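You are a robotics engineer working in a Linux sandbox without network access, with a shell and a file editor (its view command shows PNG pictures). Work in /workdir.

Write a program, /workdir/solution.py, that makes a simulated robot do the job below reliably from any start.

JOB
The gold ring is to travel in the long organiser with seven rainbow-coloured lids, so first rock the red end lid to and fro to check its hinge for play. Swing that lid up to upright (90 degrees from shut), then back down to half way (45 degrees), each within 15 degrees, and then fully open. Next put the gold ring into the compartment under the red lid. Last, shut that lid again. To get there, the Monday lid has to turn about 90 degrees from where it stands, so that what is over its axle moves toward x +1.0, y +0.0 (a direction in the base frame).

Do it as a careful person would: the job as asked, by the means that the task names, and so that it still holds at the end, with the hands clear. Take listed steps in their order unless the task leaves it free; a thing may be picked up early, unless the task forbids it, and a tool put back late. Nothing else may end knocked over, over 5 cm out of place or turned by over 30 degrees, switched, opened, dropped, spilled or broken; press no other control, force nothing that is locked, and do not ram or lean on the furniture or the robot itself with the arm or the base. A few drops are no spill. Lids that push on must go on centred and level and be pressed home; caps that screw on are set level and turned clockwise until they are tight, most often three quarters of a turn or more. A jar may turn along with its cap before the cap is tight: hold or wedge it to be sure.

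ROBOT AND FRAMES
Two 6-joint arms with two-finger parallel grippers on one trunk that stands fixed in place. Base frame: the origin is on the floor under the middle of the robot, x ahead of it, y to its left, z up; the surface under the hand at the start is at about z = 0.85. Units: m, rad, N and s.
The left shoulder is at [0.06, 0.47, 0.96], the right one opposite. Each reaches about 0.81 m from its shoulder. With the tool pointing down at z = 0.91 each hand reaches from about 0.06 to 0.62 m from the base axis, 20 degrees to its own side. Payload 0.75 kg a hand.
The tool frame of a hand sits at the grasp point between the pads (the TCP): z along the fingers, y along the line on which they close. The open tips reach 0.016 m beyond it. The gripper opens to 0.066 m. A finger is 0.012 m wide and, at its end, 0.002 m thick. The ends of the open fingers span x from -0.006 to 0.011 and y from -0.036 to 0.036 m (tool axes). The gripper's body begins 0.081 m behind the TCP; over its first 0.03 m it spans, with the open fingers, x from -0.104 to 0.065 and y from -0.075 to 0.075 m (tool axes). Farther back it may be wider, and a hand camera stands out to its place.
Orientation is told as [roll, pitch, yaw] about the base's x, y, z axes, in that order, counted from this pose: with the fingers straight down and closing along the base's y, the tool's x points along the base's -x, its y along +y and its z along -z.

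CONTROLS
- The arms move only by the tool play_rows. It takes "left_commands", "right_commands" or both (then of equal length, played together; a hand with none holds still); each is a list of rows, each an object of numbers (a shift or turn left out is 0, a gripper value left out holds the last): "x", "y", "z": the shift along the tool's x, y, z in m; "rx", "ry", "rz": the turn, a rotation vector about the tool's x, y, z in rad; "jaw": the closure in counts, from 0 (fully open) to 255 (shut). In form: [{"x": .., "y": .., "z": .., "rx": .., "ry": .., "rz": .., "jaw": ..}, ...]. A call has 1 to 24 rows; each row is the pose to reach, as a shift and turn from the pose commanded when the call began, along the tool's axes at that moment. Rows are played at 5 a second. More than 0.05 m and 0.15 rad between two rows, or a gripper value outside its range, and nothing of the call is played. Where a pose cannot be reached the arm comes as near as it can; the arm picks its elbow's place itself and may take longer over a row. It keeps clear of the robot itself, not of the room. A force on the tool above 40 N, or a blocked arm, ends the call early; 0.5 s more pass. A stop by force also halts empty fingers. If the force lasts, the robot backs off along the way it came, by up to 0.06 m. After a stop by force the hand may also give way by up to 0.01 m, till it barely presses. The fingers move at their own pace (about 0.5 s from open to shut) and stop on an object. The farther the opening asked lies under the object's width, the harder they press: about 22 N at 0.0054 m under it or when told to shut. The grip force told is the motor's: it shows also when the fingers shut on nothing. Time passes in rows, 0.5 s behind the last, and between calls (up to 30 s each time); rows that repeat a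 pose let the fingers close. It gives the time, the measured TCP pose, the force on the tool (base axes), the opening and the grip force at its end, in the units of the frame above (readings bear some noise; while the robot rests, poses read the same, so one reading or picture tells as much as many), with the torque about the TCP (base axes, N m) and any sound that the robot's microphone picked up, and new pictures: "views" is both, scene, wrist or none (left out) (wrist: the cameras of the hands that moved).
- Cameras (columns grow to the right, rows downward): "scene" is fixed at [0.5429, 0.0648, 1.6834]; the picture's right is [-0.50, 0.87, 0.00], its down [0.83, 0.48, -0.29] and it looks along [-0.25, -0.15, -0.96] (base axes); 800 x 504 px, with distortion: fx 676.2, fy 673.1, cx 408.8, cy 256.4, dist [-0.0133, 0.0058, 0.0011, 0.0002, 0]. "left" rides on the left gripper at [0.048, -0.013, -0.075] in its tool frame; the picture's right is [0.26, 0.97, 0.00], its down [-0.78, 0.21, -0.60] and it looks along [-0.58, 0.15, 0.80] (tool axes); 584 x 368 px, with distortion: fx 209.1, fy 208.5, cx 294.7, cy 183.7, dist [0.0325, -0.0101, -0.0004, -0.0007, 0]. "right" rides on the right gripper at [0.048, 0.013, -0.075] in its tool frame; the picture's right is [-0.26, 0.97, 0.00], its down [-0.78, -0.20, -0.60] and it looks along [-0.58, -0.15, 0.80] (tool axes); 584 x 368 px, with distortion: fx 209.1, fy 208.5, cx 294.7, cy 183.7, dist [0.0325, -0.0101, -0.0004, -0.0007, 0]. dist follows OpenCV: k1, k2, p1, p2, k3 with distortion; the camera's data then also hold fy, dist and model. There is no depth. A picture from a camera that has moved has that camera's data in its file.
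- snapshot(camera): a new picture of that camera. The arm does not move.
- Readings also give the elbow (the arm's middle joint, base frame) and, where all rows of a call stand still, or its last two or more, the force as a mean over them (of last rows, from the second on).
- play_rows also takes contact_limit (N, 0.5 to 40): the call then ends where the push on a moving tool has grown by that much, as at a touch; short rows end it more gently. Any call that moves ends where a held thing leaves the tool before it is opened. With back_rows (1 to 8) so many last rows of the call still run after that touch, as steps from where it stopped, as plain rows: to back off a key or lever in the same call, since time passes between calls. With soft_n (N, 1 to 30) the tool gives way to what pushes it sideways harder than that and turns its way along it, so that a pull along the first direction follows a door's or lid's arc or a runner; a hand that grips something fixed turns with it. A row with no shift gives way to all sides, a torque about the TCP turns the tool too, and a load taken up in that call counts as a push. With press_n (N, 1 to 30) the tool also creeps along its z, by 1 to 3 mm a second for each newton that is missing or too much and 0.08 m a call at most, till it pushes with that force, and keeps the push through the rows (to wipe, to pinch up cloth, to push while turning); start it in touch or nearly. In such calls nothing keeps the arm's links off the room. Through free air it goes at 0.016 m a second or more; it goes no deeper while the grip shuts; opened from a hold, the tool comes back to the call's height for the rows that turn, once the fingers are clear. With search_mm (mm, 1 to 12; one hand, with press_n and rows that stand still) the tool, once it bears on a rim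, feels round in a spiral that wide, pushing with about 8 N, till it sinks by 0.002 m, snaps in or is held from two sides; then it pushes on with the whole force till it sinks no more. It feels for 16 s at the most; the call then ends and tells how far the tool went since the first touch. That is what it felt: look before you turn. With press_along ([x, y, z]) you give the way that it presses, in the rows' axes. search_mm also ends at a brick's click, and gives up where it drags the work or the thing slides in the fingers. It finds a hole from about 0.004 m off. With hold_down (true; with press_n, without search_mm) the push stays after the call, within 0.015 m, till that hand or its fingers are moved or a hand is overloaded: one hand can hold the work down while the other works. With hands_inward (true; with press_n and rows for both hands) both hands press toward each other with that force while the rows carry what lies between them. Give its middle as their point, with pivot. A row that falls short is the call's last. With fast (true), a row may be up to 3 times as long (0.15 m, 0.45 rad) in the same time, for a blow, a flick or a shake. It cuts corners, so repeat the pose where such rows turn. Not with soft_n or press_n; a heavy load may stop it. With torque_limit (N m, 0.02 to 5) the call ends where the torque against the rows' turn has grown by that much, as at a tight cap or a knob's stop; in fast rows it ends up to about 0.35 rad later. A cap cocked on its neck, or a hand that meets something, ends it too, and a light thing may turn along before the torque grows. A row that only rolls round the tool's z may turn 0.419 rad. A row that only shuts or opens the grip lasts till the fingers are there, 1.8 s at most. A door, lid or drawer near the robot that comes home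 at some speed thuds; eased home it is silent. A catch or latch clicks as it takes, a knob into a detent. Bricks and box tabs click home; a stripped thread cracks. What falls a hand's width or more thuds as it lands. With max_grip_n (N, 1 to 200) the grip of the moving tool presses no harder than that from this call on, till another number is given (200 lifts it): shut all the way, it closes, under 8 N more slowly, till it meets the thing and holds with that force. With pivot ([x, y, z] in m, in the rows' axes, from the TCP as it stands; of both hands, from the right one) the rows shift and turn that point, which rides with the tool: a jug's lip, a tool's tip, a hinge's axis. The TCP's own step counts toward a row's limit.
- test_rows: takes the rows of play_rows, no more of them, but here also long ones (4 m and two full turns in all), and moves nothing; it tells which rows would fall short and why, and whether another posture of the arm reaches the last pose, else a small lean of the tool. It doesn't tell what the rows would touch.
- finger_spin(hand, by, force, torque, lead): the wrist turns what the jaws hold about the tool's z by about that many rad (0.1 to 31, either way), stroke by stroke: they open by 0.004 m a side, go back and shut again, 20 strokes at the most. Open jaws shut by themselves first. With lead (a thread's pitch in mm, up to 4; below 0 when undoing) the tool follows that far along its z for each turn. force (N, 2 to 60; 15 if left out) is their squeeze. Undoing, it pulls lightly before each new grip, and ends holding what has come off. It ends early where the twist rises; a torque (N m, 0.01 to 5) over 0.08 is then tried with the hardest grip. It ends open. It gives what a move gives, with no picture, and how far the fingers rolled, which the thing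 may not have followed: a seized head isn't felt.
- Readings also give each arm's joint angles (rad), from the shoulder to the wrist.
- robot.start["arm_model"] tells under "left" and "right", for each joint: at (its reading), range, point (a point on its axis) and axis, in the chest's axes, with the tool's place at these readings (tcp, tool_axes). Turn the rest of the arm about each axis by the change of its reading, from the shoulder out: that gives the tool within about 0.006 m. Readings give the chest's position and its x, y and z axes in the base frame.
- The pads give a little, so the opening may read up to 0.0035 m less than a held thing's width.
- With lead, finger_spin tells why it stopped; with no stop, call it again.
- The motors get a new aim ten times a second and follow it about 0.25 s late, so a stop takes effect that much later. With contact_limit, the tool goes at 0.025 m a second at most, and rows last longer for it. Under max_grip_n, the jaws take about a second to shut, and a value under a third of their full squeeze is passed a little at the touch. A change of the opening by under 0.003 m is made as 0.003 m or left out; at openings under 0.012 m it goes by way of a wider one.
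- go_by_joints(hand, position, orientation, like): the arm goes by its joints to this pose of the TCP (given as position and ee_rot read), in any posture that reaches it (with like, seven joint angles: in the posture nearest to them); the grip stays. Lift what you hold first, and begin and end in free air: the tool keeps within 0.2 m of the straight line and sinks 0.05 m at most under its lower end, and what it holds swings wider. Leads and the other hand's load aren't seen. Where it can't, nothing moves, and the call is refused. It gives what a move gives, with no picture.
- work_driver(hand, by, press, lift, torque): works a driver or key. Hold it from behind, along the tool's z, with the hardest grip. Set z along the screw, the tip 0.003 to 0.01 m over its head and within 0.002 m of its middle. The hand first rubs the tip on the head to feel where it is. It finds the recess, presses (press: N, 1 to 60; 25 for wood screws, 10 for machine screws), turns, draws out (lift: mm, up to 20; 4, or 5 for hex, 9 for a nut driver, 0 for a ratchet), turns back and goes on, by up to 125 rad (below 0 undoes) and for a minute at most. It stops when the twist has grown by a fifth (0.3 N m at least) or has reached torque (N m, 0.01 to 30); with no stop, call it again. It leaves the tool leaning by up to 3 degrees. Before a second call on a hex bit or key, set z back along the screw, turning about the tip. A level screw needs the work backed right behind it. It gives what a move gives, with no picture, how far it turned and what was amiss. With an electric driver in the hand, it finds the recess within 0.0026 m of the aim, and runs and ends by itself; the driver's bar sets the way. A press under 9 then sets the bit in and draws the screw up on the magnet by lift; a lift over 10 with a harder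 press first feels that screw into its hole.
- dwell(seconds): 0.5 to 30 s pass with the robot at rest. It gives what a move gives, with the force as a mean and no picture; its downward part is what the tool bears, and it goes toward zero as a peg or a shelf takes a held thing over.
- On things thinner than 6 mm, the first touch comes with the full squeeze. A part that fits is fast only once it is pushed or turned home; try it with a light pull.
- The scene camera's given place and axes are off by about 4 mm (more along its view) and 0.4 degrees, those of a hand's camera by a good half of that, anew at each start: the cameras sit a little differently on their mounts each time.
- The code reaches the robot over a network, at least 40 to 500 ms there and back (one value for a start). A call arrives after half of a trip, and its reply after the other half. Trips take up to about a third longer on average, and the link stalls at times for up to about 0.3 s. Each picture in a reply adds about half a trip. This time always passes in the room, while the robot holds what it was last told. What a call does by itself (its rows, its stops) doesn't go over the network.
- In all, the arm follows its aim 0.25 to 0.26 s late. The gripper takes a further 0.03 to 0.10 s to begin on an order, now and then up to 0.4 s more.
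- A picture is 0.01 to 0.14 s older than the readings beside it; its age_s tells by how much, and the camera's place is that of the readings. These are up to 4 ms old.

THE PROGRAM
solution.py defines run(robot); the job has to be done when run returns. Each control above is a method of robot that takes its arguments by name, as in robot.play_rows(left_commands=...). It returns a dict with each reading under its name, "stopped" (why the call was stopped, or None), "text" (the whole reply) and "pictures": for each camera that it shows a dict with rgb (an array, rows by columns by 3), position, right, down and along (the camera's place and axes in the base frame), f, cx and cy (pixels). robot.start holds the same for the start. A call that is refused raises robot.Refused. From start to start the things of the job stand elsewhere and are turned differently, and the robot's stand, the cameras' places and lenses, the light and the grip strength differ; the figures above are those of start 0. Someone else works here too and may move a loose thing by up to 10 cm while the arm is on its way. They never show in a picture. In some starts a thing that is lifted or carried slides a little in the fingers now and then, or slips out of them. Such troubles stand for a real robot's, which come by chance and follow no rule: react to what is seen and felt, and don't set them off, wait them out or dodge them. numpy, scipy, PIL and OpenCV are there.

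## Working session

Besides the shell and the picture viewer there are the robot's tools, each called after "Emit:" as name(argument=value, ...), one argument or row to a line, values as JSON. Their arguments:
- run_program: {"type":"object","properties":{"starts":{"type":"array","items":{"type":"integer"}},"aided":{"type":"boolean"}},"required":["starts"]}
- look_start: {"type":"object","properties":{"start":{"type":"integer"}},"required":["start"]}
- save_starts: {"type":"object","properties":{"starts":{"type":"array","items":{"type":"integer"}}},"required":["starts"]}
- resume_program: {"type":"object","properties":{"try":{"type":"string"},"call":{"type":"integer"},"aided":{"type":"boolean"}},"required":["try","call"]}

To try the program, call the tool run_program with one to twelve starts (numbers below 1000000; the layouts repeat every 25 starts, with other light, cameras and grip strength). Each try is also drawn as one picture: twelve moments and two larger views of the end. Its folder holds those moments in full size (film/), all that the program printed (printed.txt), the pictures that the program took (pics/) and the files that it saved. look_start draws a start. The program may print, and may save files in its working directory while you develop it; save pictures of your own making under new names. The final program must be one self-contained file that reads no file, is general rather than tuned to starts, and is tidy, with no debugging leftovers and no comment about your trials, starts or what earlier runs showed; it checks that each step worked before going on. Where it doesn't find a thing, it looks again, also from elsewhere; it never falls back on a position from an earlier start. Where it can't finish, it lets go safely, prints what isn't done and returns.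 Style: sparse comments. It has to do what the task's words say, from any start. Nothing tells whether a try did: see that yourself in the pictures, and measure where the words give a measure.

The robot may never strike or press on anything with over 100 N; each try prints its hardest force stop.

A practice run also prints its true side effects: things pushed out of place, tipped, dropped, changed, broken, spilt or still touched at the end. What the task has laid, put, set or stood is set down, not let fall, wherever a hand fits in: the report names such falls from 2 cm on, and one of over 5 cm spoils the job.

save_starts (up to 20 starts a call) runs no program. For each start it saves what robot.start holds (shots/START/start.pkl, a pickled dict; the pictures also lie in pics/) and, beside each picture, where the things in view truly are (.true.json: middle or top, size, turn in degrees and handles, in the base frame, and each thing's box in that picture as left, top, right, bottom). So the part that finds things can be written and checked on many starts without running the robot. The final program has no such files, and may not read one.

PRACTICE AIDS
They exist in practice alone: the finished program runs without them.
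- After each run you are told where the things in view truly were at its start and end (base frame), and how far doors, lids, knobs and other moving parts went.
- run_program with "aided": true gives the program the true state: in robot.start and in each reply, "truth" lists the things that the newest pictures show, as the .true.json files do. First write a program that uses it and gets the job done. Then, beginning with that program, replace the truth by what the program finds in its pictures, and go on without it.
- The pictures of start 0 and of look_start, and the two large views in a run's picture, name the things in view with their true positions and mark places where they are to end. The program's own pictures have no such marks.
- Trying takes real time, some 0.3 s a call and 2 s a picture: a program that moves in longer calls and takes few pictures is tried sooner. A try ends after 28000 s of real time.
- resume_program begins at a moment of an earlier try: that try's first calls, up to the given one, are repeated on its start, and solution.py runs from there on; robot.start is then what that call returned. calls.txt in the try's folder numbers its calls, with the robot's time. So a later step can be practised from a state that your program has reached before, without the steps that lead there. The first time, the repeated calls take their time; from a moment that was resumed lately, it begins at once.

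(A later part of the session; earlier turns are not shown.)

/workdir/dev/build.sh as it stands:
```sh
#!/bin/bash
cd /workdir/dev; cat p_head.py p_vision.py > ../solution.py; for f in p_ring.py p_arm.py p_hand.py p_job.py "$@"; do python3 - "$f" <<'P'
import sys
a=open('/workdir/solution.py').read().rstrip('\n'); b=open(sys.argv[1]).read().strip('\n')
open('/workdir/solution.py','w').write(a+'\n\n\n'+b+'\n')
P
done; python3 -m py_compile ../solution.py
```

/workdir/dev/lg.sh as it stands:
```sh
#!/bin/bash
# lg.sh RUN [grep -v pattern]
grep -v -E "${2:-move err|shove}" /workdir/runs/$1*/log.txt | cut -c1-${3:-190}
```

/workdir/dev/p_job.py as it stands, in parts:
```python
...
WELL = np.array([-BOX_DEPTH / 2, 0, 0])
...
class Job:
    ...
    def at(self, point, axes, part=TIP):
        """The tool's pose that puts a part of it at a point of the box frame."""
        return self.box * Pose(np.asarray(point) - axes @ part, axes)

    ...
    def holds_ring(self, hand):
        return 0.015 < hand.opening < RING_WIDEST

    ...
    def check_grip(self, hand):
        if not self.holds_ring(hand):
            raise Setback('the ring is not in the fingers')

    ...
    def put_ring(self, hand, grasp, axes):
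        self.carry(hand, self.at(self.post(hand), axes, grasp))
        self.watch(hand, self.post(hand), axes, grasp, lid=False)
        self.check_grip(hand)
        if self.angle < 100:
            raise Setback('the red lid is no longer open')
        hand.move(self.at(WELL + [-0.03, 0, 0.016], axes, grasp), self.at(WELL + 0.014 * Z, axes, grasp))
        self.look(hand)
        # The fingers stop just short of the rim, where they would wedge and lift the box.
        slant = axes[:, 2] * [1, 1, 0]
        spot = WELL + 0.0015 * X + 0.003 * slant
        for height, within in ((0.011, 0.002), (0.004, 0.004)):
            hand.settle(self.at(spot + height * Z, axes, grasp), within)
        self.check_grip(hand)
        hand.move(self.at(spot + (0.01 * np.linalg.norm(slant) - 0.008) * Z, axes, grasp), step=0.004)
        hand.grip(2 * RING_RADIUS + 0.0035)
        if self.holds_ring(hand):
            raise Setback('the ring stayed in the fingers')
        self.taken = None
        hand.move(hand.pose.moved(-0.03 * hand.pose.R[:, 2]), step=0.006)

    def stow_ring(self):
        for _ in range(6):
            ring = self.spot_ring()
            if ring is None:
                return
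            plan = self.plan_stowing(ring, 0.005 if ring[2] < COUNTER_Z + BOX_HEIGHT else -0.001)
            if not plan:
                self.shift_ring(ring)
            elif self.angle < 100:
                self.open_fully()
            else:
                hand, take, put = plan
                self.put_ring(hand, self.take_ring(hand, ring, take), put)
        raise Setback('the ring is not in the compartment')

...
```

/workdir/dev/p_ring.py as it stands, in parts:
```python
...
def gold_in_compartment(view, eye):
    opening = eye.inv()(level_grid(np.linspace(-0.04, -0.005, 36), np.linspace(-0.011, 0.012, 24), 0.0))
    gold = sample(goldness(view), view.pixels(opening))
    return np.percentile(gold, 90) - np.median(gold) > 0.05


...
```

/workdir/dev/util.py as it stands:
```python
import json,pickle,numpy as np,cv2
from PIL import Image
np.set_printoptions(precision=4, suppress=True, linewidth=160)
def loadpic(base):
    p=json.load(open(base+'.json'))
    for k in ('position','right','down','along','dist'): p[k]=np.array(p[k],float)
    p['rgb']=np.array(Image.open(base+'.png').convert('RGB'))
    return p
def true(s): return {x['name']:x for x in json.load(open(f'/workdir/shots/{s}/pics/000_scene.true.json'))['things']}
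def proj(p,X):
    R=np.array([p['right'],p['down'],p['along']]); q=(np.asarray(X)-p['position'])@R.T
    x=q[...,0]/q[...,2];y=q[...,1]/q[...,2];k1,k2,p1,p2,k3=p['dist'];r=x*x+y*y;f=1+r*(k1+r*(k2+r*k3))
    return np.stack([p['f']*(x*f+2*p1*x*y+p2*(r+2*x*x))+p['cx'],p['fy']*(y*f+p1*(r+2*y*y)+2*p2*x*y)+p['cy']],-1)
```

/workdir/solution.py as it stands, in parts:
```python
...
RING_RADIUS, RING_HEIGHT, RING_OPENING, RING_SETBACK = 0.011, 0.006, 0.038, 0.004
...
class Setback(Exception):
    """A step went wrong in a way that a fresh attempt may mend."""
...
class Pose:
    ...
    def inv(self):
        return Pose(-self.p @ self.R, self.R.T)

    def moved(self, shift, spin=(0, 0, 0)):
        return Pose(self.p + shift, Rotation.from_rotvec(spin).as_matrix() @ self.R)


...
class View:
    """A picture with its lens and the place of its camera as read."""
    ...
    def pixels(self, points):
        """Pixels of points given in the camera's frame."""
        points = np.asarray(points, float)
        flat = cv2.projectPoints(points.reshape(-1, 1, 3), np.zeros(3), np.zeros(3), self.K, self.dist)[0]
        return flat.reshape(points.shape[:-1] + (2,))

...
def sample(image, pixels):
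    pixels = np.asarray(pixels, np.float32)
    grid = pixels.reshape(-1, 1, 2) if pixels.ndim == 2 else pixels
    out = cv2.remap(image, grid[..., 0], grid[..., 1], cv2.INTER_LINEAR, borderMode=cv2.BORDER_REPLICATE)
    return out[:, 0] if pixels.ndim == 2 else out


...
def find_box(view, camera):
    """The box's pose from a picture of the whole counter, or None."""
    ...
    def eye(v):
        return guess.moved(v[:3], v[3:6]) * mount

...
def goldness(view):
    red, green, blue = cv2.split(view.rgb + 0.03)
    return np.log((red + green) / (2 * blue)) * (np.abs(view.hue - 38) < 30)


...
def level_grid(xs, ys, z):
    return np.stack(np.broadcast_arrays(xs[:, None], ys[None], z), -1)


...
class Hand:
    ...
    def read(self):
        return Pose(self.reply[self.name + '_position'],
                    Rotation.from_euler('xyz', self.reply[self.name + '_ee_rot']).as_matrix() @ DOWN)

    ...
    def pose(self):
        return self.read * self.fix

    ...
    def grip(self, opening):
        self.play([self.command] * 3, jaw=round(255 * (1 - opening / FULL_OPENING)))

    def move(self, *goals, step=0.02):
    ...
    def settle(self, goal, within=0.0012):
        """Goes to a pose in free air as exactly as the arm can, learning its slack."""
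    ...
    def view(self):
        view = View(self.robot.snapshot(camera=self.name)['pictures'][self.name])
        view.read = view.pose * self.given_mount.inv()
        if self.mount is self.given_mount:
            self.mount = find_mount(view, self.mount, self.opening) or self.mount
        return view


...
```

Emit:
run_program(
  starts=[1005,2010,2014,2036,2032,2046,2004,2017],
)

```text
start 1005: the program ran to its end; ended at 170 s after 122 calls; force stops 0; side effects: none; picture: runs/040_start1005/film.png
truly, at the start (base frame, m): Monday lid middle [0.477, -0.036, 0.876], turned to -0.0 degrees (shut 0.0, open 120.0); gold ring middle [0.384, 0.015, 0.853], turned -107.0 degrees; Monday compartment top [0.48, -0.036, 0.853], turned -90.0 degrees; Friday lid middle [0.477, -0.175, 0.876], turned to -0.0 degrees (shut 0.0, open 120.0); Saturday lid middle [0.477, -0.209, 0.876], turned to -0.0 degrees (shut 0.0, open 120.0); Thursday lid middle [0.477, -0.14, 0.876], turned to -0.0 degrees (shut 0.0, open 120.0); Sunday lid middle [0.477, -0.244, 0.876], turned to -0.0 degrees (shut 0.0, open 120.0); Wednesday lid middle [0.477, -0.106, 0.876], turned to -0.0 degrees (shut 0.0, open 120.0); Tuesday lid middle [0.477, -0.071, 0.876], turned to -0.0 degrees (shut 0.0, open 120.0); weekly pill organiser middle [0.48, -0.14, 0.862], turned -90.0 degrees; travel bottle cap middle [0.61, 0.18, 0.968], turned -80.0 degrees; mixing cup middle [0.6, 0.07, 0.885], turned -90.0 degrees; travel bottle middle [0.61, 0.18, 0.911], turned -80.0 degrees; hand wash bottle pump middle [0.715, 0.08, 1.009], slid to -0.0 (shut 0.0, open 0.012); sponge middle [0.62, -0.36, 0.866]
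truly, at the end (base frame, m): Monday lid middle [0.484, -0.035, 0.876], turned to -0.0 degrees (shut 0.0, open 120.0); Monday compartment top [0.487, -0.035, 0.853], turned -91.0 degrees; Sunday lid middle [0.482, -0.242, 0.876], turned to -0.0 degrees (shut 0.0, open 120.0); Saturday lid middle [0.482, -0.208, 0.876], turned to -0.0 degrees (shut 0.0, open 120.0); Friday lid middle [0.482, -0.173, 0.876], turned to -0.0 degrees (shut 0.0, open 120.0); Thursday lid middle [0.483, -0.138, 0.876], turned to -0.0 degrees (shut 0.0, open 120.0); weekly pill organiser middle [0.486, -0.138, 0.862], turned -91.0 degrees; Wednesday lid middle [0.483, -0.104, 0.876], turned to -0.0 degrees (shut 0.0, open 120.0); Tuesday lid middle [0.483, -0.069, 0.876], turned to -0.0 degrees (shut 0.0, open 120.0); travel bottle cap middle [0.61, 0.18, 0.968], turned -80.0 degrees; measuring jug middle [0.63, 0.33, 0.922], turned 110.0 degrees; travel bottle middle [0.61, 0.18, 0.911], turned -80.0 degrees; sponge middle [0.62, -0.36, 0.866]
truly, parts that move: Monday lid turns from 0 (shut) to 120 (open) degrees: -0 at the start, -0 to 120 on the way, -0 at the end; Friday lid turns from 0 (shut) to 120 (open) degrees: -0 at the start, -0 to -0 on the way, -0 at the end; Saturday lid turns from 0 (shut) to 120 (open) degrees: -0 at the start, -0 to -0 on the way, -0 at the end; Thursday lid turns from 0 (shut) to 120 (open) degrees: -0 at the start, -0 to -0 on the way, -0 at the end; Sunday lid turns from 0 (shut) to 120 (open) degrees: -0 at the start, -0 to -0 on the way, -0 at the end; Wednesday lid turns from 0 (shut) to 120 (open) degrees: -0 at the start, -0 to -0 on the way, -0 at the end; Tuesday lid turns from 0 (shut) to 120 (open) degrees: -0 at the start, -0 to -0 on the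 way, -0 at the end; hand wash bottle pump slides from 0 (shut) to 12 (open) mm: -0 at the start, -0 to -0 on the way, -0 at the end
Done.

start 2010: the program ran to its end; ended at 195 s after 131 calls; force stops 0; side effects: none; picture: runs/040_start2010/film.png
truly, at the start (base frame, m): Monday lid middle [0.527, -0.036, 0.876], turned to -0.0 degrees (shut 0.0, open 120.0); gold ring middle [0.358, -0.117, 0.853], turned -150.0 degrees; Monday compartment top [0.53, -0.036, 0.853], turned -90.0 degrees; Sunday lid middle [0.527, -0.244, 0.876], turned to -0.0 degrees (shut 0.0, open 120.0); Saturday lid middle [0.527, -0.209, 0.876], turned to -0.0 degrees (shut 0.0, open 120.0); Friday lid middle [0.527, -0.175, 0.876], turned to -0.0 degrees (shut 0.0, open 120.0); Thursday lid middle [0.527, -0.14, 0.876], turned to -0.0 degrees (shut 0.0, open 120.0); Wednesday lid middle [0.527, -0.106, 0.876], turned to -0.0 degrees (shut 0.0, open 120.0); weekly pill organiser middle [0.53, -0.14, 0.862], turned -90.0 degrees; Tuesday lid middle [0.527, -0.071, 0.876], turned to -0.0 degrees (shut 0.0, open 120.0); travel bottle cap middle [0.66, 0.18, 0.968], turned -80.0 degrees; mixing cup middle [0.65, 0.07, 0.885], turned -90.0 degrees; sponge middle [0.67, -0.36, 0.866]; travel bottle middle [0.66, 0.18, 0.911], turned -80.0 degrees
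truly, at the end (base frame, m): Monday lid middle [0.531, -0.029, 0.876], turned to 0.0 degrees (shut 0.0, open 120.0); gold ring middle [0.537, -0.026, 0.856], turned -153.0 degrees; Monday compartment top [0.534, -0.029, 0.853], turned -91.0 degrees; Sunday lid middle [0.528, -0.236, 0.876], turned to -0.0 degrees (shut 0.0, open 120.0); Saturday lid middle [0.528, -0.202, 0.876], turned to -0.0 degrees (shut 0.0, open 120.0); Friday lid middle [0.529, -0.167, 0.876], turned to -0.0 degrees (shut 0.0, open 120.0); Thursday lid middle [0.529, -0.132, 0.876], turned to -0.0 degrees (shut 0.0, open 120.0); weekly pill organiser middle [0.533, -0.132, 0.862], turned -91.0 degrees; Wednesday lid middle [0.53, -0.098, 0.876], turned to -0.0 degrees (shut 0.0, open 120.0); Tuesday lid middle [0.53, -0.063, 0.876], turned to -0.0 degrees (shut 0.0, open 120.0); travel bottle cap middle [0.66, 0.18, 0.968], turned -80.0 degrees
truly, parts that move: Monday lid turns from 0 (shut) to 120 (open) degrees: -0 at the start, -0 to 120 on the way, 0 at the end; Sunday lid turns from 0 (shut) to 120 (open) degrees: -0 at the start, -0 to -0 on the way, -0 at the end; Saturday lid turns from 0 (shut) to 120 (open) degrees: -0 at the start, -0 to -0 on the way, -0 at the end; Friday lid turns from 0 (shut) to 120 (open) degrees: -0 at the start, -0 to -0 on the way, -0 at the end; Thursday lid turns from 0 (shut) to 120 (open) degrees: -0 at the start, -0 to -0 on the way, -0 at the end; Wednesday lid turns from 0 (shut) to 120 (open) degrees: -0 at the start, -0 to -0 on the way, -0 at the end; Tuesday lid turns from 0 (shut) to 120 (open) degrees: -0 at the start, -0 to -0 on the way, -0 at the end; hand wash bottle pump slides from 0 (shut) to 12 (open) mm: -0 at the start, -0 to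 -0 on the way, -0 at the end
Done.

start 2014: the program ran to its end; ended at 276 s after 148 calls; force stops 0; side effects: none; picture: runs/040_start2014/film.png
truly, at the start (base frame, m): Monday lid middle [0.477, 0.014, 0.876], turned to -0.0 degrees (shut 0.0, open 120.0); gold ring middle [0.312, 0.002, 0.853], turned -9.0 degrees; Monday compartment top [0.48, 0.014, 0.853], turned -90.0 degrees; Saturday lid middle [0.477, -0.159, 0.876], turned to -0.0 degrees (shut 0.0, open 120.0); Friday lid middle [0.477, -0.125, 0.876], turned to -0.0 degrees (shut 0.0, open 120.0); Sunday lid middle [0.477, -0.194, 0.876], turned to -0.0 degrees (shut 0.0, open 120.0); Thursday lid middle [0.477, -0.09, 0.876], turned to -0.0 degrees (shut 0.0, open 120.0); Wednesday lid middle [0.477, -0.056, 0.876], turned to -0.0 degrees (shut 0.0, open 120.0); weekly pill organiser middle [0.48, -0.09, 0.862], turned -90.0 degrees; Tuesday lid middle [0.477, -0.021, 0.876], turned to -0.0 degrees (shut 0.0, open 120.0); travel bottle cap middle [0.61, 0.23, 0.968], turned -80.0 degrees; mixing cup middle [0.6, 0.12, 0.885], turned -90.0 degrees; travel bottle middle [0.61, 0.23, 0.911], turned -80.0 degrees; sponge middle [0.62, -0.31, 0.866]; hand wash bottle pump middle [0.715, 0.13, 1.009], slid to -0.0 (shut 0.0, open 0.012); measuring jug middle [0.63, 0.38, 0.922], turned 110.0 degrees
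truly, at the end (base frame, m): Monday lid middle [0.474, 0.016, 0.876], turned to -0.0 degrees (shut 0.0, open 120.0); Monday compartment top [0.478, 0.016, 0.853], turned -90.0 degrees; Sunday lid middle [0.475, -0.191, 0.876], turned to -0.0 degrees (shut 0.0, open 120.0); Saturday lid middle [0.475, -0.157, 0.876], turned to -0.0 degrees (shut 0.0, open 120.0); Friday lid middle [0.475, -0.122, 0.876], turned to -0.0 degrees (shut 0.0, open 120.0); Thursday lid middle [0.475, -0.088, 0.876], turned to -0.0 degrees (shut 0.0, open 120.0); weekly pill organiser middle [0.478, -0.088, 0.862], turned -90.0 degrees; Wednesday lid middle [0.475, -0.053, 0.876], turned to -0.0 degrees (shut 0.0, open 120.0); Tuesday lid middle [0.474, -0.019, 0.876], turned to -0.0 degrees (shut 0.0, open 120.0); sponge middle [0.62, -0.31, 0.866]; mixing cup middle [0.6, 0.12, 0.885], turned -90.0 degrees
truly, parts that move: Monday lid turns from 0 (shut) to 120 (open) degrees: -0 at the start, -0 to 120 on the way, -0 at the end; Saturday lid turns from 0 (shut) to 120 (open) degrees: -0 at the start, -0 to -0 on the way, -0 at the end; Friday lid turns from 0 (shut) to 120 (open) degrees: -0 at the start, -0 to -0 on the way, -0 at the end; Sunday lid turns from 0 (shut) to 120 (open) degrees: -0 at the start, -0 to -0 on the way, -0 at the end; Thursday lid turns from 0 (shut) to 120 (open) degrees: -0 at the start, -0 to -0 on the way, -0 at the end; Wednesday lid turns from 0 (shut) to 120 (open) degrees: -0 at the start, -0 to -0 on the way, -0 at the end; Tuesday lid turns from 0 (shut) to 120 (open) degrees: -0 at the start, -0 to -0 on the way, -0 at the end; hand wash bottle pump slides from 0 (shut) to 12 (open) mm: -0 at the start, -0 to -0 on the way, -0 at the end
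solution.py:100: RuntimeWarning: overflow encountered in cast
  pixels = np.asarray(pixels, np.float32)
Done.

start 2036: the program ran to its end; ended at 172 s after 124 calls; force stops 0; side effects: none; picture: runs/040_start2036/film.png
truly, at the start (base frame, m): Monday lid middle [0.477, -0.086, 0.876], turned to -0.0 degrees (shut 0.0, open 120.0); gold ring middle [0.384, -0.096, 0.853], turned -163.0 degrees; Monday compartment top [0.48, -0.086, 0.853], turned -90.0 degrees; Tuesday lid middle [0.477, -0.121, 0.876], turned to -0.0 degrees (shut 0.0, open 120.0); Friday lid middle [0.477, -0.225, 0.876], turned to -0.0 degrees (shut 0.0, open 120.0); Thursday lid middle [0.477, -0.19, 0.876], turned to -0.0 degrees (shut 0.0, open 120.0); Saturday lid middle [0.477, -0.259, 0.876], turned to -0.0 degrees (shut 0.0, open 120.0); Wednesday lid middle [0.477, -0.156, 0.876], turned to -0.0 degrees (shut 0.0, open 120.0); Sunday lid middle [0.477, -0.294, 0.876], turned to -0.0 degrees (shut 0.0, open 120.0); weekly pill organiser middle [0.48, -0.19, 0.862], turned -90.0 degrees; travel bottle cap middle [0.61, 0.13, 0.968], turned -80.0 degrees; mixing cup middle [0.6, 0.02, 0.885], turned -90.0 degrees; travel bottle middle [0.61, 0.13, 0.911], turned -80.0 degrees; measuring jug middle [0.63, 0.28, 0.922], turned 110.0 degrees; hand wash bottle pump middle [0.715, 0.03, 1.009], slid to -0.0 (shut 0.0, open 0.012)
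truly, at the end (base frame, m): Monday lid middle [0.484, -0.083, 0.876], turned to -0.0 degrees (shut 0.0, open 120.0); gold ring middle [0.489, -0.082, 0.856], turned -158.0 degrees; Monday compartment top [0.487, -0.084, 0.853], turned -91.0 degrees; Sunday lid middle [0.481, -0.291, 0.876], turned to -0.0 degrees (shut 0.0, open 120.0); Saturday lid middle [0.482, -0.256, 0.876], turned to -0.0 degrees (shut 0.0, open 120.0); Friday lid middle [0.482, -0.222, 0.876], turned to -0.0 degrees (shut 0.0, open 120.0); Thursday lid middle [0.483, -0.187, 0.876], turned to -0.0 degrees (shut 0.0, open 120.0); weekly pill organiser middle [0.486, -0.187, 0.862], turned -91.0 degrees; Wednesday lid middle [0.483, -0.153, 0.876], turned to -0.0 degrees (shut 0.0, open 120.0); Tuesday lid middle [0.484, -0.118, 0.876], turned to -0.0 degrees (shut 0.0, open 120.0); measuring jug middle [0.63, 0.28, 0.922], turned 110.0 degrees; travel bottle cap middle [0.61, 0.13, 0.968], turned -80.0 degrees; silver ring middle [0.61, 0.422, 0.857], turned -90.0 degrees; travel bottle middle [0.61, 0.13, 0.911], turned -80.0 degrees; sponge middle [0.62, -0.41, 0.866]
truly, parts that move: Monday lid turns from 0 (shut) to 120 (open) degrees: -0 at the start, -0 to 120 on the way, -0 at the end; Tuesday lid turns from 0 (shut) to 120 (open) degrees: -0 at the start, -0 to -0 on the way, -0 at the end; Friday lid turns from 0 (shut) to 120 (open) degrees: -0 at the start, -0 to -0 on the way, -0 at the end; Thursday lid turns from 0 (shut) to 120 (open) degrees: -0 at the start, -0 to -0 on the way, -0 at the end; Saturday lid turns from 0 (shut) to 120 (open) degrees: -0 at the start, -0 to -0 on the way, -0 at the end; Wednesday lid turns from 0 (shut) to 120 (open) degrees: -0 at the start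, -0 to -0 on the way, -0 at the end; Sunday lid turns from 0 (shut) to 120 (open) degrees: -0 at the start, -0 to -0 on the way, -0 at the end; hand wash bottle pump slides from 0 (shut) to 12 (open) mm: -0 at the start, -0 to -0 on the way, -0 at the end
Done.

start 2032: the program ran to its end; ended at 202 s after 141 calls; force stops 0; side effects: none; picture: runs/040_start2032/film.png
truly, at the start (base frame, m): Monday lid middle [0.477, -0.036, 0.876], turned to -0.0 degrees (shut 0.0, open 120.0); gold ring middle [0.31, -0.05, 0.853], turned -75.0 degrees; Monday compartment top [0.48, -0.036, 0.853], turned -90.0 degrees; Friday lid middle [0.477, -0.175, 0.876], turned to -0.0 degrees (shut 0.0, open 120.0); Thursday lid middle [0.477, -0.14, 0.876], turned to -0.0 degrees (shut 0.0, open 120.0); Saturday lid middle [0.477, -0.209, 0.876], turned to -0.0 degrees (shut 0.0, open 120.0); Wednesday lid middle [0.477, -0.105, 0.876], turned to -0.0 degrees (shut 0.0, open 120.0); Sunday lid middle [0.477, -0.244, 0.876], turned to -0.0 degrees (shut 0.0, open 120.0); Tuesday lid middle [0.477, -0.071, 0.876], turned to -0.0 degrees (shut 0.0, open 120.0); weekly pill organiser middle [0.48, -0.14, 0.862], turned -90.0 degrees; travel bottle cap middle [0.61, 0.18, 0.968], turned -80.0 degrees; mixing cup middle [0.6, 0.07, 0.885], turned -90.0 degrees; travel bottle middle [0.61, 0.18, 0.911], turned -80.0 degrees; hand wash bottle pump middle [0.715, 0.08, 1.009], slid to -0.0 (shut 0.0, open 0.012); sponge middle [0.62, -0.36, 0.866]; measuring jug middle [0.63, 0.33, 0.922], turned 110.0 degrees
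truly, at the end (base frame, m): Monday lid middle [0.48, -0.035, 0.876], turned to -0.0 degrees (shut 0.0, open 120.0); Monday compartment top [0.483, -0.035, 0.853], turned -91.0 degrees; Sunday lid middle [0.477, -0.243, 0.876], turned to -0.0 degrees (shut 0.0, open 120.0); Saturday lid middle [0.477, -0.208, 0.876], turned to -0.0 degrees (shut 0.0, open 120.0); Friday lid middle [0.478, -0.174, 0.876], turned to -0.0 degrees (shut 0.0, open 120.0); Thursday lid middle [0.478, -0.139, 0.876], turned to -0.0 degrees (shut 0.0, open 120.0); weekly pill organiser middle [0.482, -0.139, 0.862], turned -91.0 degrees; Wednesday lid middle [0.479, -0.105, 0.876], turned to -0.0 degrees (shut 0.0, open 120.0); Tuesday lid middle [0.479, -0.07, 0.876], turned to -0.0 degrees (shut 0.0, open 120.0); travel bottle middle [0.61, 0.18, 0.911], turned -80.0 degrees; sponge middle [0.62, -0.36, 0.866]
truly, parts that move: Monday lid turns from 0 (shut) to 120 (open) degrees: -0 at the start, -0 to 120 on the way, -0 at the end; Friday lid turns from 0 (shut) to 120 (open) degrees: -0 at the start, -0 to -0 on the way, -0 at the end; Thursday lid turns from 0 (shut) to 120 (open) degrees: -0 at the start, -0 to -0 on the way, -0 at the end; Saturday lid turns from 0 (shut) to 120 (open) degrees: -0 at the start, -0 to -0 on the way, -0 at the end; Wednesday lid turns from 0 (shut) to 120 (open) degrees: -0 at the start, -0 to -0 on the way, -0 at the end; Sunday lid turns from 0 (shut) to 120 (open) degrees: -0 at the start, -0 to -0 on the way, -0 at the end; Tuesday lid turns from 0 (shut) to 120 (open) degrees: -0 at the start, -0 to -0 on the way, -0 at the end; hand wash bottle pump slides from 0 (shut) to 12 (open) mm: -0 at the start, -0 to -0 on the way, -0 at the end
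Done.

start 2046: the program ran to its end; ended at 178 s after 111 calls; force stops 0; side effects: none; picture: runs/040_start2046/film.png
truly, at the start (base frame, m): Monday lid middle [0.427, -0.086, 0.876], turned to -0.0 degrees (shut 0.0, open 120.0); gold ring middle [0.319, -0.088, 0.853], turned -134.0 degrees; Monday compartment top [0.43, -0.086, 0.853], turned -90.0 degrees; Saturday lid middle [0.427, -0.259, 0.876], turned to -0.0 degrees (shut 0.0, open 120.0); Sunday lid middle [0.427, -0.294, 0.876], turned to -0.0 degrees (shut 0.0, open 120.0); Friday lid middle [0.427, -0.225, 0.876], turned to -0.0 degrees (shut 0.0, open 120.0); Thursday lid middle [0.427, -0.19, 0.876], turned to -0.0 degrees (shut 0.0, open 120.0); Wednesday lid middle [0.427, -0.156, 0.876], turned to -0.0 degrees (shut 0.0, open 120.0); weekly pill organiser middle [0.43, -0.19, 0.862], turned -90.0 degrees; Tuesday lid middle [0.427, -0.121, 0.876], turned to -0.0 degrees (shut 0.0, open 120.0); travel bottle cap middle [0.56, 0.13, 0.968], turned -80.0 degrees; mixing cup middle [0.55, 0.02, 0.885], turned -90.0 degrees; travel bottle middle [0.56, 0.13, 0.911], turned -80.0 degrees; sponge middle [0.57, -0.41, 0.866]; hand wash bottle pump middle [0.665, 0.03, 1.009], slid to -0.0 (shut 0.0, open 0.012); measuring jug middle [0.58, 0.28, 0.922], turned 110.0 degrees
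truly, at the end (base frame, m): Monday lid middle [0.437, -0.08, 0.876], turned to -0.0 degrees (shut 0.0, open 120.0); gold ring middle [0.443, -0.08, 0.856], turned -146.0 degrees; Monday compartment top [0.44, -0.08, 0.853], turned -92.0 degrees; Sunday lid middle [0.43, -0.287, 0.876], turned to -0.0 degrees (shut 0.0, open 120.0); Saturday lid middle [0.431, -0.253, 0.876], turned to -0.0 degrees (shut 0.0, open 120.0); Friday lid middle [0.432, -0.218, 0.876], turned to -0.0 degrees (shut 0.0, open 120.0); Thursday lid middle [0.433, -0.184, 0.876], turned to -0.0 degrees (shut 0.0, open 120.0); weekly pill organiser middle [0.436, -0.184, 0.862], turned -92.0 degrees; Wednesday lid middle [0.434, -0.149, 0.876], turned to -0.0 degrees (shut 0.0, open 120.0); Tuesday lid middle [0.435, -0.115, 0.876], turned to -0.0 degrees (shut 0.0, open 120.0); measuring jug middle [0.58, 0.28, 0.922], turned 110.0 degrees; travel bottle cap middle [0.56, 0.13, 0.968], turned -80.0 degrees; travel bottle middle [0.56, 0.13, 0.911], turned -80.0 degrees; sponge middle [0.57, -0.41, 0.866]; jewellery dish middle [0.58, 0.47, 0.858], turned -90.0 degrees; mixing cup middle [0.55, 0.02, 0.885], turned -90.0 degrees
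truly, parts that move: Monday lid turns from 0 (shut) to 120 (open) degrees: -0 at the start, -0 to 120 on the way, -0 at the end; Saturday lid turns from 0 (shut) to 120 (open) degrees: -0 at the start, -0 to -0 on the way, -0 at the end; Sunday lid turns from 0 (shut) to 120 (open) degrees: -0 at the start, -0 to -0 on the way, -0 at the end; Friday lid turns from 0 (shut) to 120 (open) degrees: -0 at the start, -0 to -0 on the way, -0 at the end; Thursday lid turns from 0 (shut) to 120 (open) degrees: -0 at the start, -0 to -0 on the way, -0 at the end; Wednesday lid turns from 0 (shut) to 120 (open) degrees: -0 at the start, -0 to -0 on the way, -0 at the end; Tuesday lid turns from 0 (shut) to 120 (open) degrees: -0 at the start, -0 to -0 on the way, -0 at the end; hand wash bottle pump slides from 0 (shut) to 12 (open) mm: -0 at the start, -0 to -0 on the way, -0 at the end
Done.

start 2004: the program ran to its end; ended at 174 s after 120 calls; force stops 0; side effects: none; picture: runs/040_start2004/film.png
truly, at the start (base frame, m): Monday lid middle [0.477, -0.036, 0.876], turned to -0.0 degrees (shut 0.0, open 120.0); gold ring middle [0.3, -0.036, 0.853], turned 22.0 degrees; Monday compartment top [0.48, -0.036, 0.853], turned -90.0 degrees; Friday lid middle [0.477, -0.175, 0.876], turned to -0.0 degrees (shut 0.0, open 120.0); Thursday lid middle [0.477, -0.14, 0.876], turned to -0.0 degrees (shut 0.0, open 120.0); Saturday lid middle [0.477, -0.209, 0.876], turned to -0.0 degrees (shut 0.0, open 120.0); Wednesday lid middle [0.477, -0.106, 0.876], turned to -0.0 degrees (shut 0.0, open 120.0); Sunday lid middle [0.477, -0.244, 0.876], turned to -0.0 degrees (shut 0.0, open 120.0); weekly pill organiser middle [0.48, -0.14, 0.862],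 turned -90.0 degrees; Tuesday lid middle [0.477, -0.071, 0.876], turned to -0.0 degrees (shut 0.0, open 120.0); travel bottle cap middle [0.61, 0.18, 0.968], turned -80.0 degrees; mixing cup middle [0.6, 0.07, 0.885], turned -90.0 degrees; travel bottle middle [0.61, 0.18, 0.911], turned -80.0 degrees; sponge middle [0.62, -0.36, 0.866]; hand wash bottle pump middle [0.715, 0.08, 1.009], slid to -0.0 (shut 0.0, open 0.012); vitamin caplet middle [0.693, -0.095, 0.857], turned -90.0 degrees
truly, at the end (base frame, m): Monday lid middle [0.481, -0.034, 0.876], turned to -0.0 degrees (shut 0.0, open 120.0); Monday compartment top [0.485, -0.034, 0.853], turned -91.0 degrees; Sunday lid middle [0.477, -0.241, 0.876], turned to -0.0 degrees (shut 0.0, open 120.0); Saturday lid middle [0.478, -0.207, 0.876], turned to -0.0 degrees (shut 0.0, open 120.0); Friday lid middle [0.479, -0.172, 0.876], turned to -0.0 degrees (shut 0.0, open 120.0); Thursday lid middle [0.479, -0.138, 0.876], turned to -0.0 degrees (shut 0.0, open 120.0); weekly pill organiser middle [0.483, -0.138, 0.862], turned -91.0 degrees; Wednesday lid middle [0.48, -0.103, 0.876], turned to -0.0 degrees (shut 0.0, open 120.0); Tuesday lid middle [0.481, -0.069, 0.876], turned to -0.0 degrees (shut 0.0, open 120.0); travel bottle cap middle [0.61, 0.18, 0.968], turned -80.0 degrees; measuring jug middle [0.63, 0.33, 0.922], turned 110.0 degrees; travel bottle middle [0.61, 0.18, 0.911], turned -80.0 degrees; sponge middle [0.62, -0.36, 0.866]; silver ring middle [0.61, 0.472, 0.857], turned -90.0 degrees
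truly, parts that move: Monday lid turns from 0 (shut) to 120 (open) degrees: -0 at the start, -0 to 120 on the way, -0 at the end; Friday lid turns from 0 (shut) to 120 (open) degrees: -0 at the start, -0 to -0 on the way, -0 at the end; Thursday lid turns from 0 (shut) to 120 (open) degrees: -0 at the start, -0 to -0 on the way, -0 at the end; Saturday lid turns from 0 (shut) to 120 (open) degrees: -0 at the start, -0 to -0 on the way, -0 at the end; Wednesday lid turns from 0 (shut) to 120 (open) degrees: -0 at the start, -0 to -0 on the way, -0 at the end; Sunday lid turns from 0 (shut) to 120 (open) degrees: -0 at the start, -0 to -0 on the way, -0 at the end; Tuesday lid turns from 0 (shut) to 120 (open) degrees: -0 at the start, -0 to -0 on the way, -0 at the end; hand wash bottle pump slides from 0 (shut) to 12 (open) mm: -0 at the start, -0 to -0 on the way, -0 at the end
Done.

start 2017: the program ran to its end; ended at 170 s after 120 calls; force stops 0; side effects: none; picture: runs/040_start2017/film.png
truly, at the start (base frame, m): Monday lid middle [0.527, 0.014, 0.876], turned to -0.0 degrees (shut 0.0, open 120.0); gold ring middle [0.523, 0.136, 0.853], turned -21.0 degrees; Monday compartment top [0.53, 0.014, 0.853], turned -90.0 degrees; travel bottle cap middle [0.66, 0.23, 0.968], turned -80.0 degrees; travel bottle middle [0.66, 0.23, 0.911], turned -80.0 degrees; Tuesday lid middle [0.527, -0.021, 0.876], turned to -0.0 degrees (shut 0.0, open 120.0); Friday lid middle [0.527, -0.125, 0.876], turned to -0.0 degrees (shut 0.0, open 120.0); Thursday lid middle [0.527, -0.09, 0.876], turned to -0.0 degrees (shut 0.0, open 120.0); mixing cup middle [0.65, 0.12, 0.885], turned -90.0 degrees; Saturday lid middle [0.527, -0.159, 0.876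], turned to -0.0 degrees (shut 0.0, open 120.0); Wednesday lid middle [0.527, -0.056, 0.876], turned to -0.0 degrees (shut 0.0, open 120.0); Sunday lid middle [0.527, -0.194, 0.876], turned to -0.0 degrees (shut 0.0, open 120.0); weekly pill organiser middle [0.53, -0.09, 0.862], turned -90.0 degrees; measuring jug middle [0.68, 0.38, 0.922], turned 110.0 degrees; hand wash bottle pump middle [0.765, 0.13, 1.009], slid to -0.0 (shut 0.0, open 0.012); lavender oil bottle cap middle [0.78, 0.23, 0.963], turned -90.0 degrees
truly, at the end (base frame, m): Monday lid middle [0.517, 0.037, 0.876], turned to -0.0 degrees (shut 0.0, open 120.0); Monday compartment top [0.52, 0.037, 0.853], turned -88.0 degrees; Sunday lid middle [0.525, -0.17, 0.876], turned to -0.0 degrees (shut 0.0, open 120.0); Saturday lid middle [0.523, -0.135, 0.876], turned to -0.0 degrees (shut 0.0, open 120.0); Friday lid middle [0.522, -0.101, 0.876], turned to -0.0 degrees (shut 0.0, open 120.0); Thursday lid middle [0.521, -0.066, 0.876], turned to -0.0 degrees (shut 0.0, open 120.0); weekly pill organiser middle [0.524, -0.066, 0.862], turned -88.0 degrees; Wednesday lid middle [0.519, -0.032, 0.876], turned to -0.0 degrees (shut 0.0, open 120.0); Tuesday lid middle [0.518, 0.003, 0.876], turned to -0.0 degrees (shut 0.0, open 120.0); travel bottle middle [0.66, 0.23, 0.911], turned -80.0 degrees
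truly, parts that move: Monday lid turns from 0 (shut) to 120 (open) degrees: -0 at the start, -0 to 120 on the way, -0 at the end; Tuesday lid turns from 0 (shut) to 120 (open) degrees: -0 at the start, -0 to -0 on the way, -0 at the end; Friday lid turns from 0 (shut) to 120 (open) degrees: -0 at the start, -0 to -0 on the way, -0 at the end; Thursday lid turns from 0 (shut) to 120 (open) degrees: -0 at the start, -0 to -0 on the way, -0 at the end; Saturday lid turns from 0 (shut) to 120 (open) degrees: -0 at the start, -0 to -0 on the way, -0 at the end; Wednesday lid turns from 0 (shut) to 120 (open) degrees: -0 at the start, -0 to -0 on the way, -0 at the end; Sunday lid turns from 0 (shut) to 120 (open) degrees: -0 at the start, -0 to -0 on the way, -0 at the end; hand wash bottle pump slides from 0 (shut) to 12 (open) mm: -0 at the start, -0 to -0 on the way, -0 at the end
Done.
```

```bash
cd /workdir; python3 dev/sm.py 040; dev/lg.sh 040_start2017 'shove|grip|move err|find_ring' 110 | tr '\n' ';' | sed 's/  */ /g'; echo; cat > dev/k8.py <<'E'
import sys,glob,re,os; sys.path.insert(0,'/workdir/dev')
from util import *
src=open('/workdir/solution.py').read().split('import pickle, sys, traceback')[0]; exec(src)
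def margin(view,eye):
    opening = eye.inv()(level_grid(np.linspace(-0.04, -0.005, 36), np.linspace(-0.011, 0.012, 24), 0.0))
    gold = sample(goldness(view), view.pixels(opening))
    return np.percentile(gold, 90) - np.median(gold)
for d in sorted(sum((glob.glob(f'/workdir/runs/{n}_*') for n in sys.argv[1:]),[])):
    out=[]
    for f in sorted(glob.glob(d+'/pics/*_scene.json'))[-2:]:
        v=View(loadpic(f[:-5])); b=find_box(v,v.pose); out.append('%.3f'%margin(v,b.inv()*v.pose))
    print(d.split('start')[1],*out,end=' | ')
E
python3 dev/k8.py 031 040
```

```text
1005 rl popF 19 homeF 16l Fmax 31 el 1.06 ['m90.2', 'm44.9', 'm117.2']   clicks 1 [] Done.
2004 rr popF 17 homeF 14l Fmax 29 el 1.17 ['m89.6', 'm49.6', 'm117.3']   clicks 1 [] Done.
2010 rr popF 15 homeF 11r Fmax 30 el 1.09 ['m89.2', 'm45.5', 'm117.0']   clicks 1 [] Done.
2014 ll popF 17 homeF 18l Fmax 36 el 1.10 ['m90.3', 'm42.8', 'm116.6']   clicks 1 [] Done.
2017 ll popF 13 homeF 12l Fmax 32 el 1.02 ['m90.6', 'm45.2', 'm117.4']   clicks 1 [] Done.
2032 rr popF 20 homeF 20l Fmax 32 el 1.11 ['m88.7', 'm44.9', 'm117.8']   clicks 1 [] Done.
2036 rr popF 17 homeF 17r Fmax 30 el 1.11 ['m89.7', 'm44.9', 'm116.0']   clicks 1 [] Done.
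2046 rr popF 18 homeF 16l Fmax 29 el 1.08 ['m91.4', 'm45.4', 'm117.6']   clicks 1 [] Done.
[2] == survey [];[6] plan left take [ 8.9 -33. -94. ] put [ 19.9 -61.1 -76.6] ring in box [-30.5 121.8 -21. ];[6] == unlatch [];[8] look d [-7. -1.1 5.3] [ 1.8 1.4 -0.9] ang -0.1 ;[8] == press ['right', 25];[20] look d [3.3 8.9 9.9] [-3.3 2.4 0.7] ang 0.3 ;[20] == lift_tab ['left'];[22] look d [ 2.4 -1.6 -0.1] [0.1 0.7 0.5] ang 0.0 ;[39] look d [-2.3 0.7 0.3] [ 0.1 -0. 0.5] ang 44.7 ;[44] look d [-2.4 -5.9 -2.1] [-0.3 0.9 -1.3] ang 43.8 ;[44] == swing [1, 88, 6];[50] look d [ 0.5 -0.8 0.2] [-0.5 0.5 -0. ] ang 90.6 ;[50] == swing [-1, 45, 7];[56] look d [ 1. -0.4 0.5] [ 0.2 -0.2 -0.3] ang 45.6 ;[59] look d [-0.4 0. 0.1] [-0.7 -0.2 -0.3] ang 45.2 ;[59] == swing [1, 120, 4];[65] look d [-1.8 -0.3 0.3] [0.1 0.3 0.9] ang 117.4 ;[67] plan left take [ 8.9 -33. -94. ] put [ 19.9 -61.1 -76.6] ring in box [-37.4 120.2 -21. ];[67] == take_ring ['left'];[70] ring (array([538.1, 139.5, 852.9]), 'd', array([21.4, 2.8, -0.1]), 0) ;[76] ring (array([534. , 137.7, 852. ]), 'd', array([-4.1, -1.8, -0.9]), 0) ;[79] ring (array([532.3, 137.3, 852.7]), 'd', array([-1.7, -0.4, 0.7]), 0) ;[82] == put_ring ['left'];[85] look d [-12.7 0.3 1.2] [-2.7 2.7 -2. ] ang 118.7 ;[87] look d [ 0.1 0.6 -0.7] [0.1 0.5 0. ] ang 119.9 ;[89] look d [ 0.2 0.1 -0.2] [ 0.7 0.1 -0.3] ang 120.7 ;[100] == shut [];[100] == draw_down [6];[103] look d [-3.4 6.8 1. ] [0.5 0.5 0. ] ang 121.2 ;[109] look d [ 3.3 -1.2 0.5] [ 0.3 -0.2 -0.5] ang 9.4 ;[109] == press ['left', 34];[113] said heard: click;[119] look d [-3.7 -3.5 -0.1] [ 0.5 -0.4 0.7] ang -0.1 ;
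1000 -0.000 0.148 | 1001 -0.000 0.170 | 1002 -0.000 0.121 | 1003 -0.000 0.141 | 1004 -0.000 0.140 | 1005 -0.000 -0.000 | 1006 -0.000 0.246 | 1007 -0.000 0.149 | 1008 -0.000 0.062 | 1009 -0.000 0.107 | 1010 -0.000 0.202 | 1011 -0.000 0.159 | 1005 -0.000 0.170 | 2004 -0.000 0.268 | 2010 -0.000 0.105 | 2014 -0.000 0.076 | 2017 -0.000 0.152 | 2032 -0.000 0.121 | 2036 -0.000 0.085 | 2046 -0.000 0.275 | 
```

```bash
cd /workdir; python3 - <<'E'
import sys,glob,os; sys.path.insert(0,'/workdir/dev')
from util import *
src=open('/workdir/solution.py').read().split('import pickle, sys, traceback')[0]; exec(src)
for f in sorted(glob.glob('runs/040_start2017/pics/*_scene.json')):
    v=View(loadpic(f[:-5])); b=find_box(v,v.pose); print(f[-14:],b.p*1e3)
E
awk -F'[][]' '$2>=87 && $2<=116' runs/040_start2017/log.txt | cut -c1-110; ls runs/040_start2017/film
```

```text
000_scene.json [546.8599  14.8246 874.    ]
006_scene.json [546.855   14.8421 874.    ]
007_scene.json [546.8672  14.8483 874.    ]
081_scene.json [551.2878  15.6664 874.    ]
120_scene.json [537.2714  42.6383 874.    ]
[87] look d [ 0.1  0.6 -0.7] [0.1 0.5 0. ] ang 119.9 
[88]    l move err [-0.3  2.  -3.1] F [-17.7  12.7  -0.1] el 1.06
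[89] look d [ 0.2  0.1 -0.2] [ 0.7  0.1 -0.3] ang 120.7 
[90]    l move err [-1.6  1.4 -3.3] F [-15.1  12.9   1.8] el 1.05
[91]    l move err [ 0.8 -1.4  3.3] F [ 5.3 -4.4 -3.5] el 1.04
[92]    l move err [ 3.  -0.3  2.5] F [ 19.6 -14.1  -2.4] el 1.04
[93]    l move err [1.1 0.8 0.1] F [ 17.1 -13.5  -3.1] el 1.04
[94]    l move err [ 0.1  1.4 -2.7] F [ 3.4 -2.2  5.9] el 1.05
[95]    l move err [-0.2 -1.  -1.9] F [ 9.6 -5.  10.1] el 1.06
[96]    l grip 25.5 -> 25.7
[97]    l move err [-2.2 -0.4 -1.7] F [ 17.7 -14.1  -4.5] el 1.16
[99]    l move err [-3.9  3.1  3.2] F [ 8.2 -6.4  3.2] el 1.95
[100] find_ring in well? True 
[100] find_ring (array([512.5,  42.2, 853. ]), 0.15) 
[100] find_ring (array([513.9,  42.9, 880. ]), 0.14) 
[100] == shut []
[100] == draw_down [6]
[101]    l grip 66.0 -> 65.9
[102]    l move err [-2.1  2.  -2.5] F [-10.3   9.3   1.2] el 1.55
[103] look d [-3.4  6.8  1. ] [0.5 0.5 0. ] ang 121.2 
[104]    l move err [-1.  -0.1 -1.4] F [ 2.5 -1.2  4.1] el 1.19
[106]    l move err [-0.1  0.1  2.4] F [ 3.8 -2.1  6.7] el 1.55
[107]    l move err [-2.8  1.4 -1.4] F [ 0.3 -0.7 -9.7] el 1.53
[108]    l move err [-1.  -0.2  0.8] F [ 5.9 -3.8 -6.5] el 1.53
[109] look d [ 3.3 -1.2  0.5] [ 0.3 -0.2 -0.5] ang 9.4 
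[109] == press ['left', 34]
[110]    l grip 0.0 -> 0.0
[111]    l move err [-0.9  1.8  0.5] F [-14.3  12.1   0.9] el 1.31
[112]    l move err [-0.5  1.1  0.3] F [-13.9  13.    0.4] el 1.30
[113]   said heard: click
[113]    l move err [ 0.6 -1.4  7.6] F [ 0.2  1.  11.7] el 1.31
[114]    l move err [-0.5 -0.9  1. ] F [ 1.4 -0.5 -8.3] el 1.27
[116]    l move err [-3.7  1.4  3.5] F [ 8.6 -6.3  3.3] el 1.94
00_0s.png
01_5s.png
02_17s.png
03_36s.png
04_54s.png
05_68s.png
06_86s.png
07_93s.png
08_111s.png
09_129s.png
10_146s.png
11_170s.png
```

```bash
cd /workdir/dev; python3 - <<'E'
s=open('p_job.py').read()
old=s[s.index("        # The fingers stop just short of the rim"):s.index("    def stow_ring(self):")]
new='''        slant = axes[:, 2] * [1, 1, 0]
        spot = WELL + 0.0015 * X + 0.003 * slant
        for height, within in ((0.011, 0.002), (0.004, 0.004)):
            hand.settle(self.at(spot + height * Z, axes, grasp), within)
        self.check_grip(hand)
        # The tapered fingers go in only as far as they fit, and narrow again so as not to wedge on the way out.
        hand.move(self.at(spot + (0.01 * np.linalg.norm(slant) - 0.008) * Z, axes, grasp), step=0.004)
        hand.grip(2 * RING_RADIUS + 0.0035)
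        hand.grip(0.013)
        if self.holds_ring(hand):
            raise Setback('the ring stayed in the fingers')
        self.taken = None
        hand.move(hand.pose.moved(-0.03 * hand.pose.R[:, 2]), step=0.006)

'''
s=s.replace(old,new)
open('p_job.py','w').write(s)
s=open('p_vision.py').read()
s=s.replace("pixels = np.asarray(pixels, np.float32)","pixels = np.clip(pixels, -1e4, 1e4).astype(np.float32)")
open('p_vision.py','w').write(s)
s=open('p_ring.py').read()
s=s.replace("np.median(gold) > 0.05","np.median(gold) > 0.04")
open('p_ring.py','w').write(s)
E
./build.sh x_debug.py
cat > k9.py <<'E'
# how far the box moved between the scene pictures around the stowing
import sys,glob,os; sys.path.insert(0,'/workdir/dev')
from util import *
src=open('/workdir/solution.py').read().split('import pickle, sys, traceback')[0]; exec(src)
np.set_printoptions(precision=0)
for d in sorted(sum((glob.glob(f'/workdir/runs/{n}_*') for n in sys.argv[1:]),[])):
    P=[]
    for f in sorted(glob.glob(d+'/pics/*_scene.json'))[-2:]:
        v=View(loadpic(f[:-5])); P.append(find_box(v,v.pose).p[:2]*1e3)
    print(d.split('start')[1],P[1]-P[0],end=' | ')
E
python3 k9.py 031 040
```

```text
1000 [0. 0.] | 1001 [1. 0.] | 1002 [-1. -2.] | 1003 [2. 0.] | 1004 [ 2. -1.] | 1005 [0. 0.] | 1006 [ 3. -0.] | 1007 [ 1. -1.] | 1008 [ 2. -0.] | 1009 [ 1. -0.] | 1010 [ 1. -2.] | 1011 [-1. -2.] | 1005 [-0.  2.] | 2004 [-0. -0.] | 2010 [-0.  0.] | 2014 [-3.  1.] | 2017 [-14.  27.] | 2032 [-0. -2.] | 2036 [ 0. -1.] | 2046 [1. 0.] | 
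```

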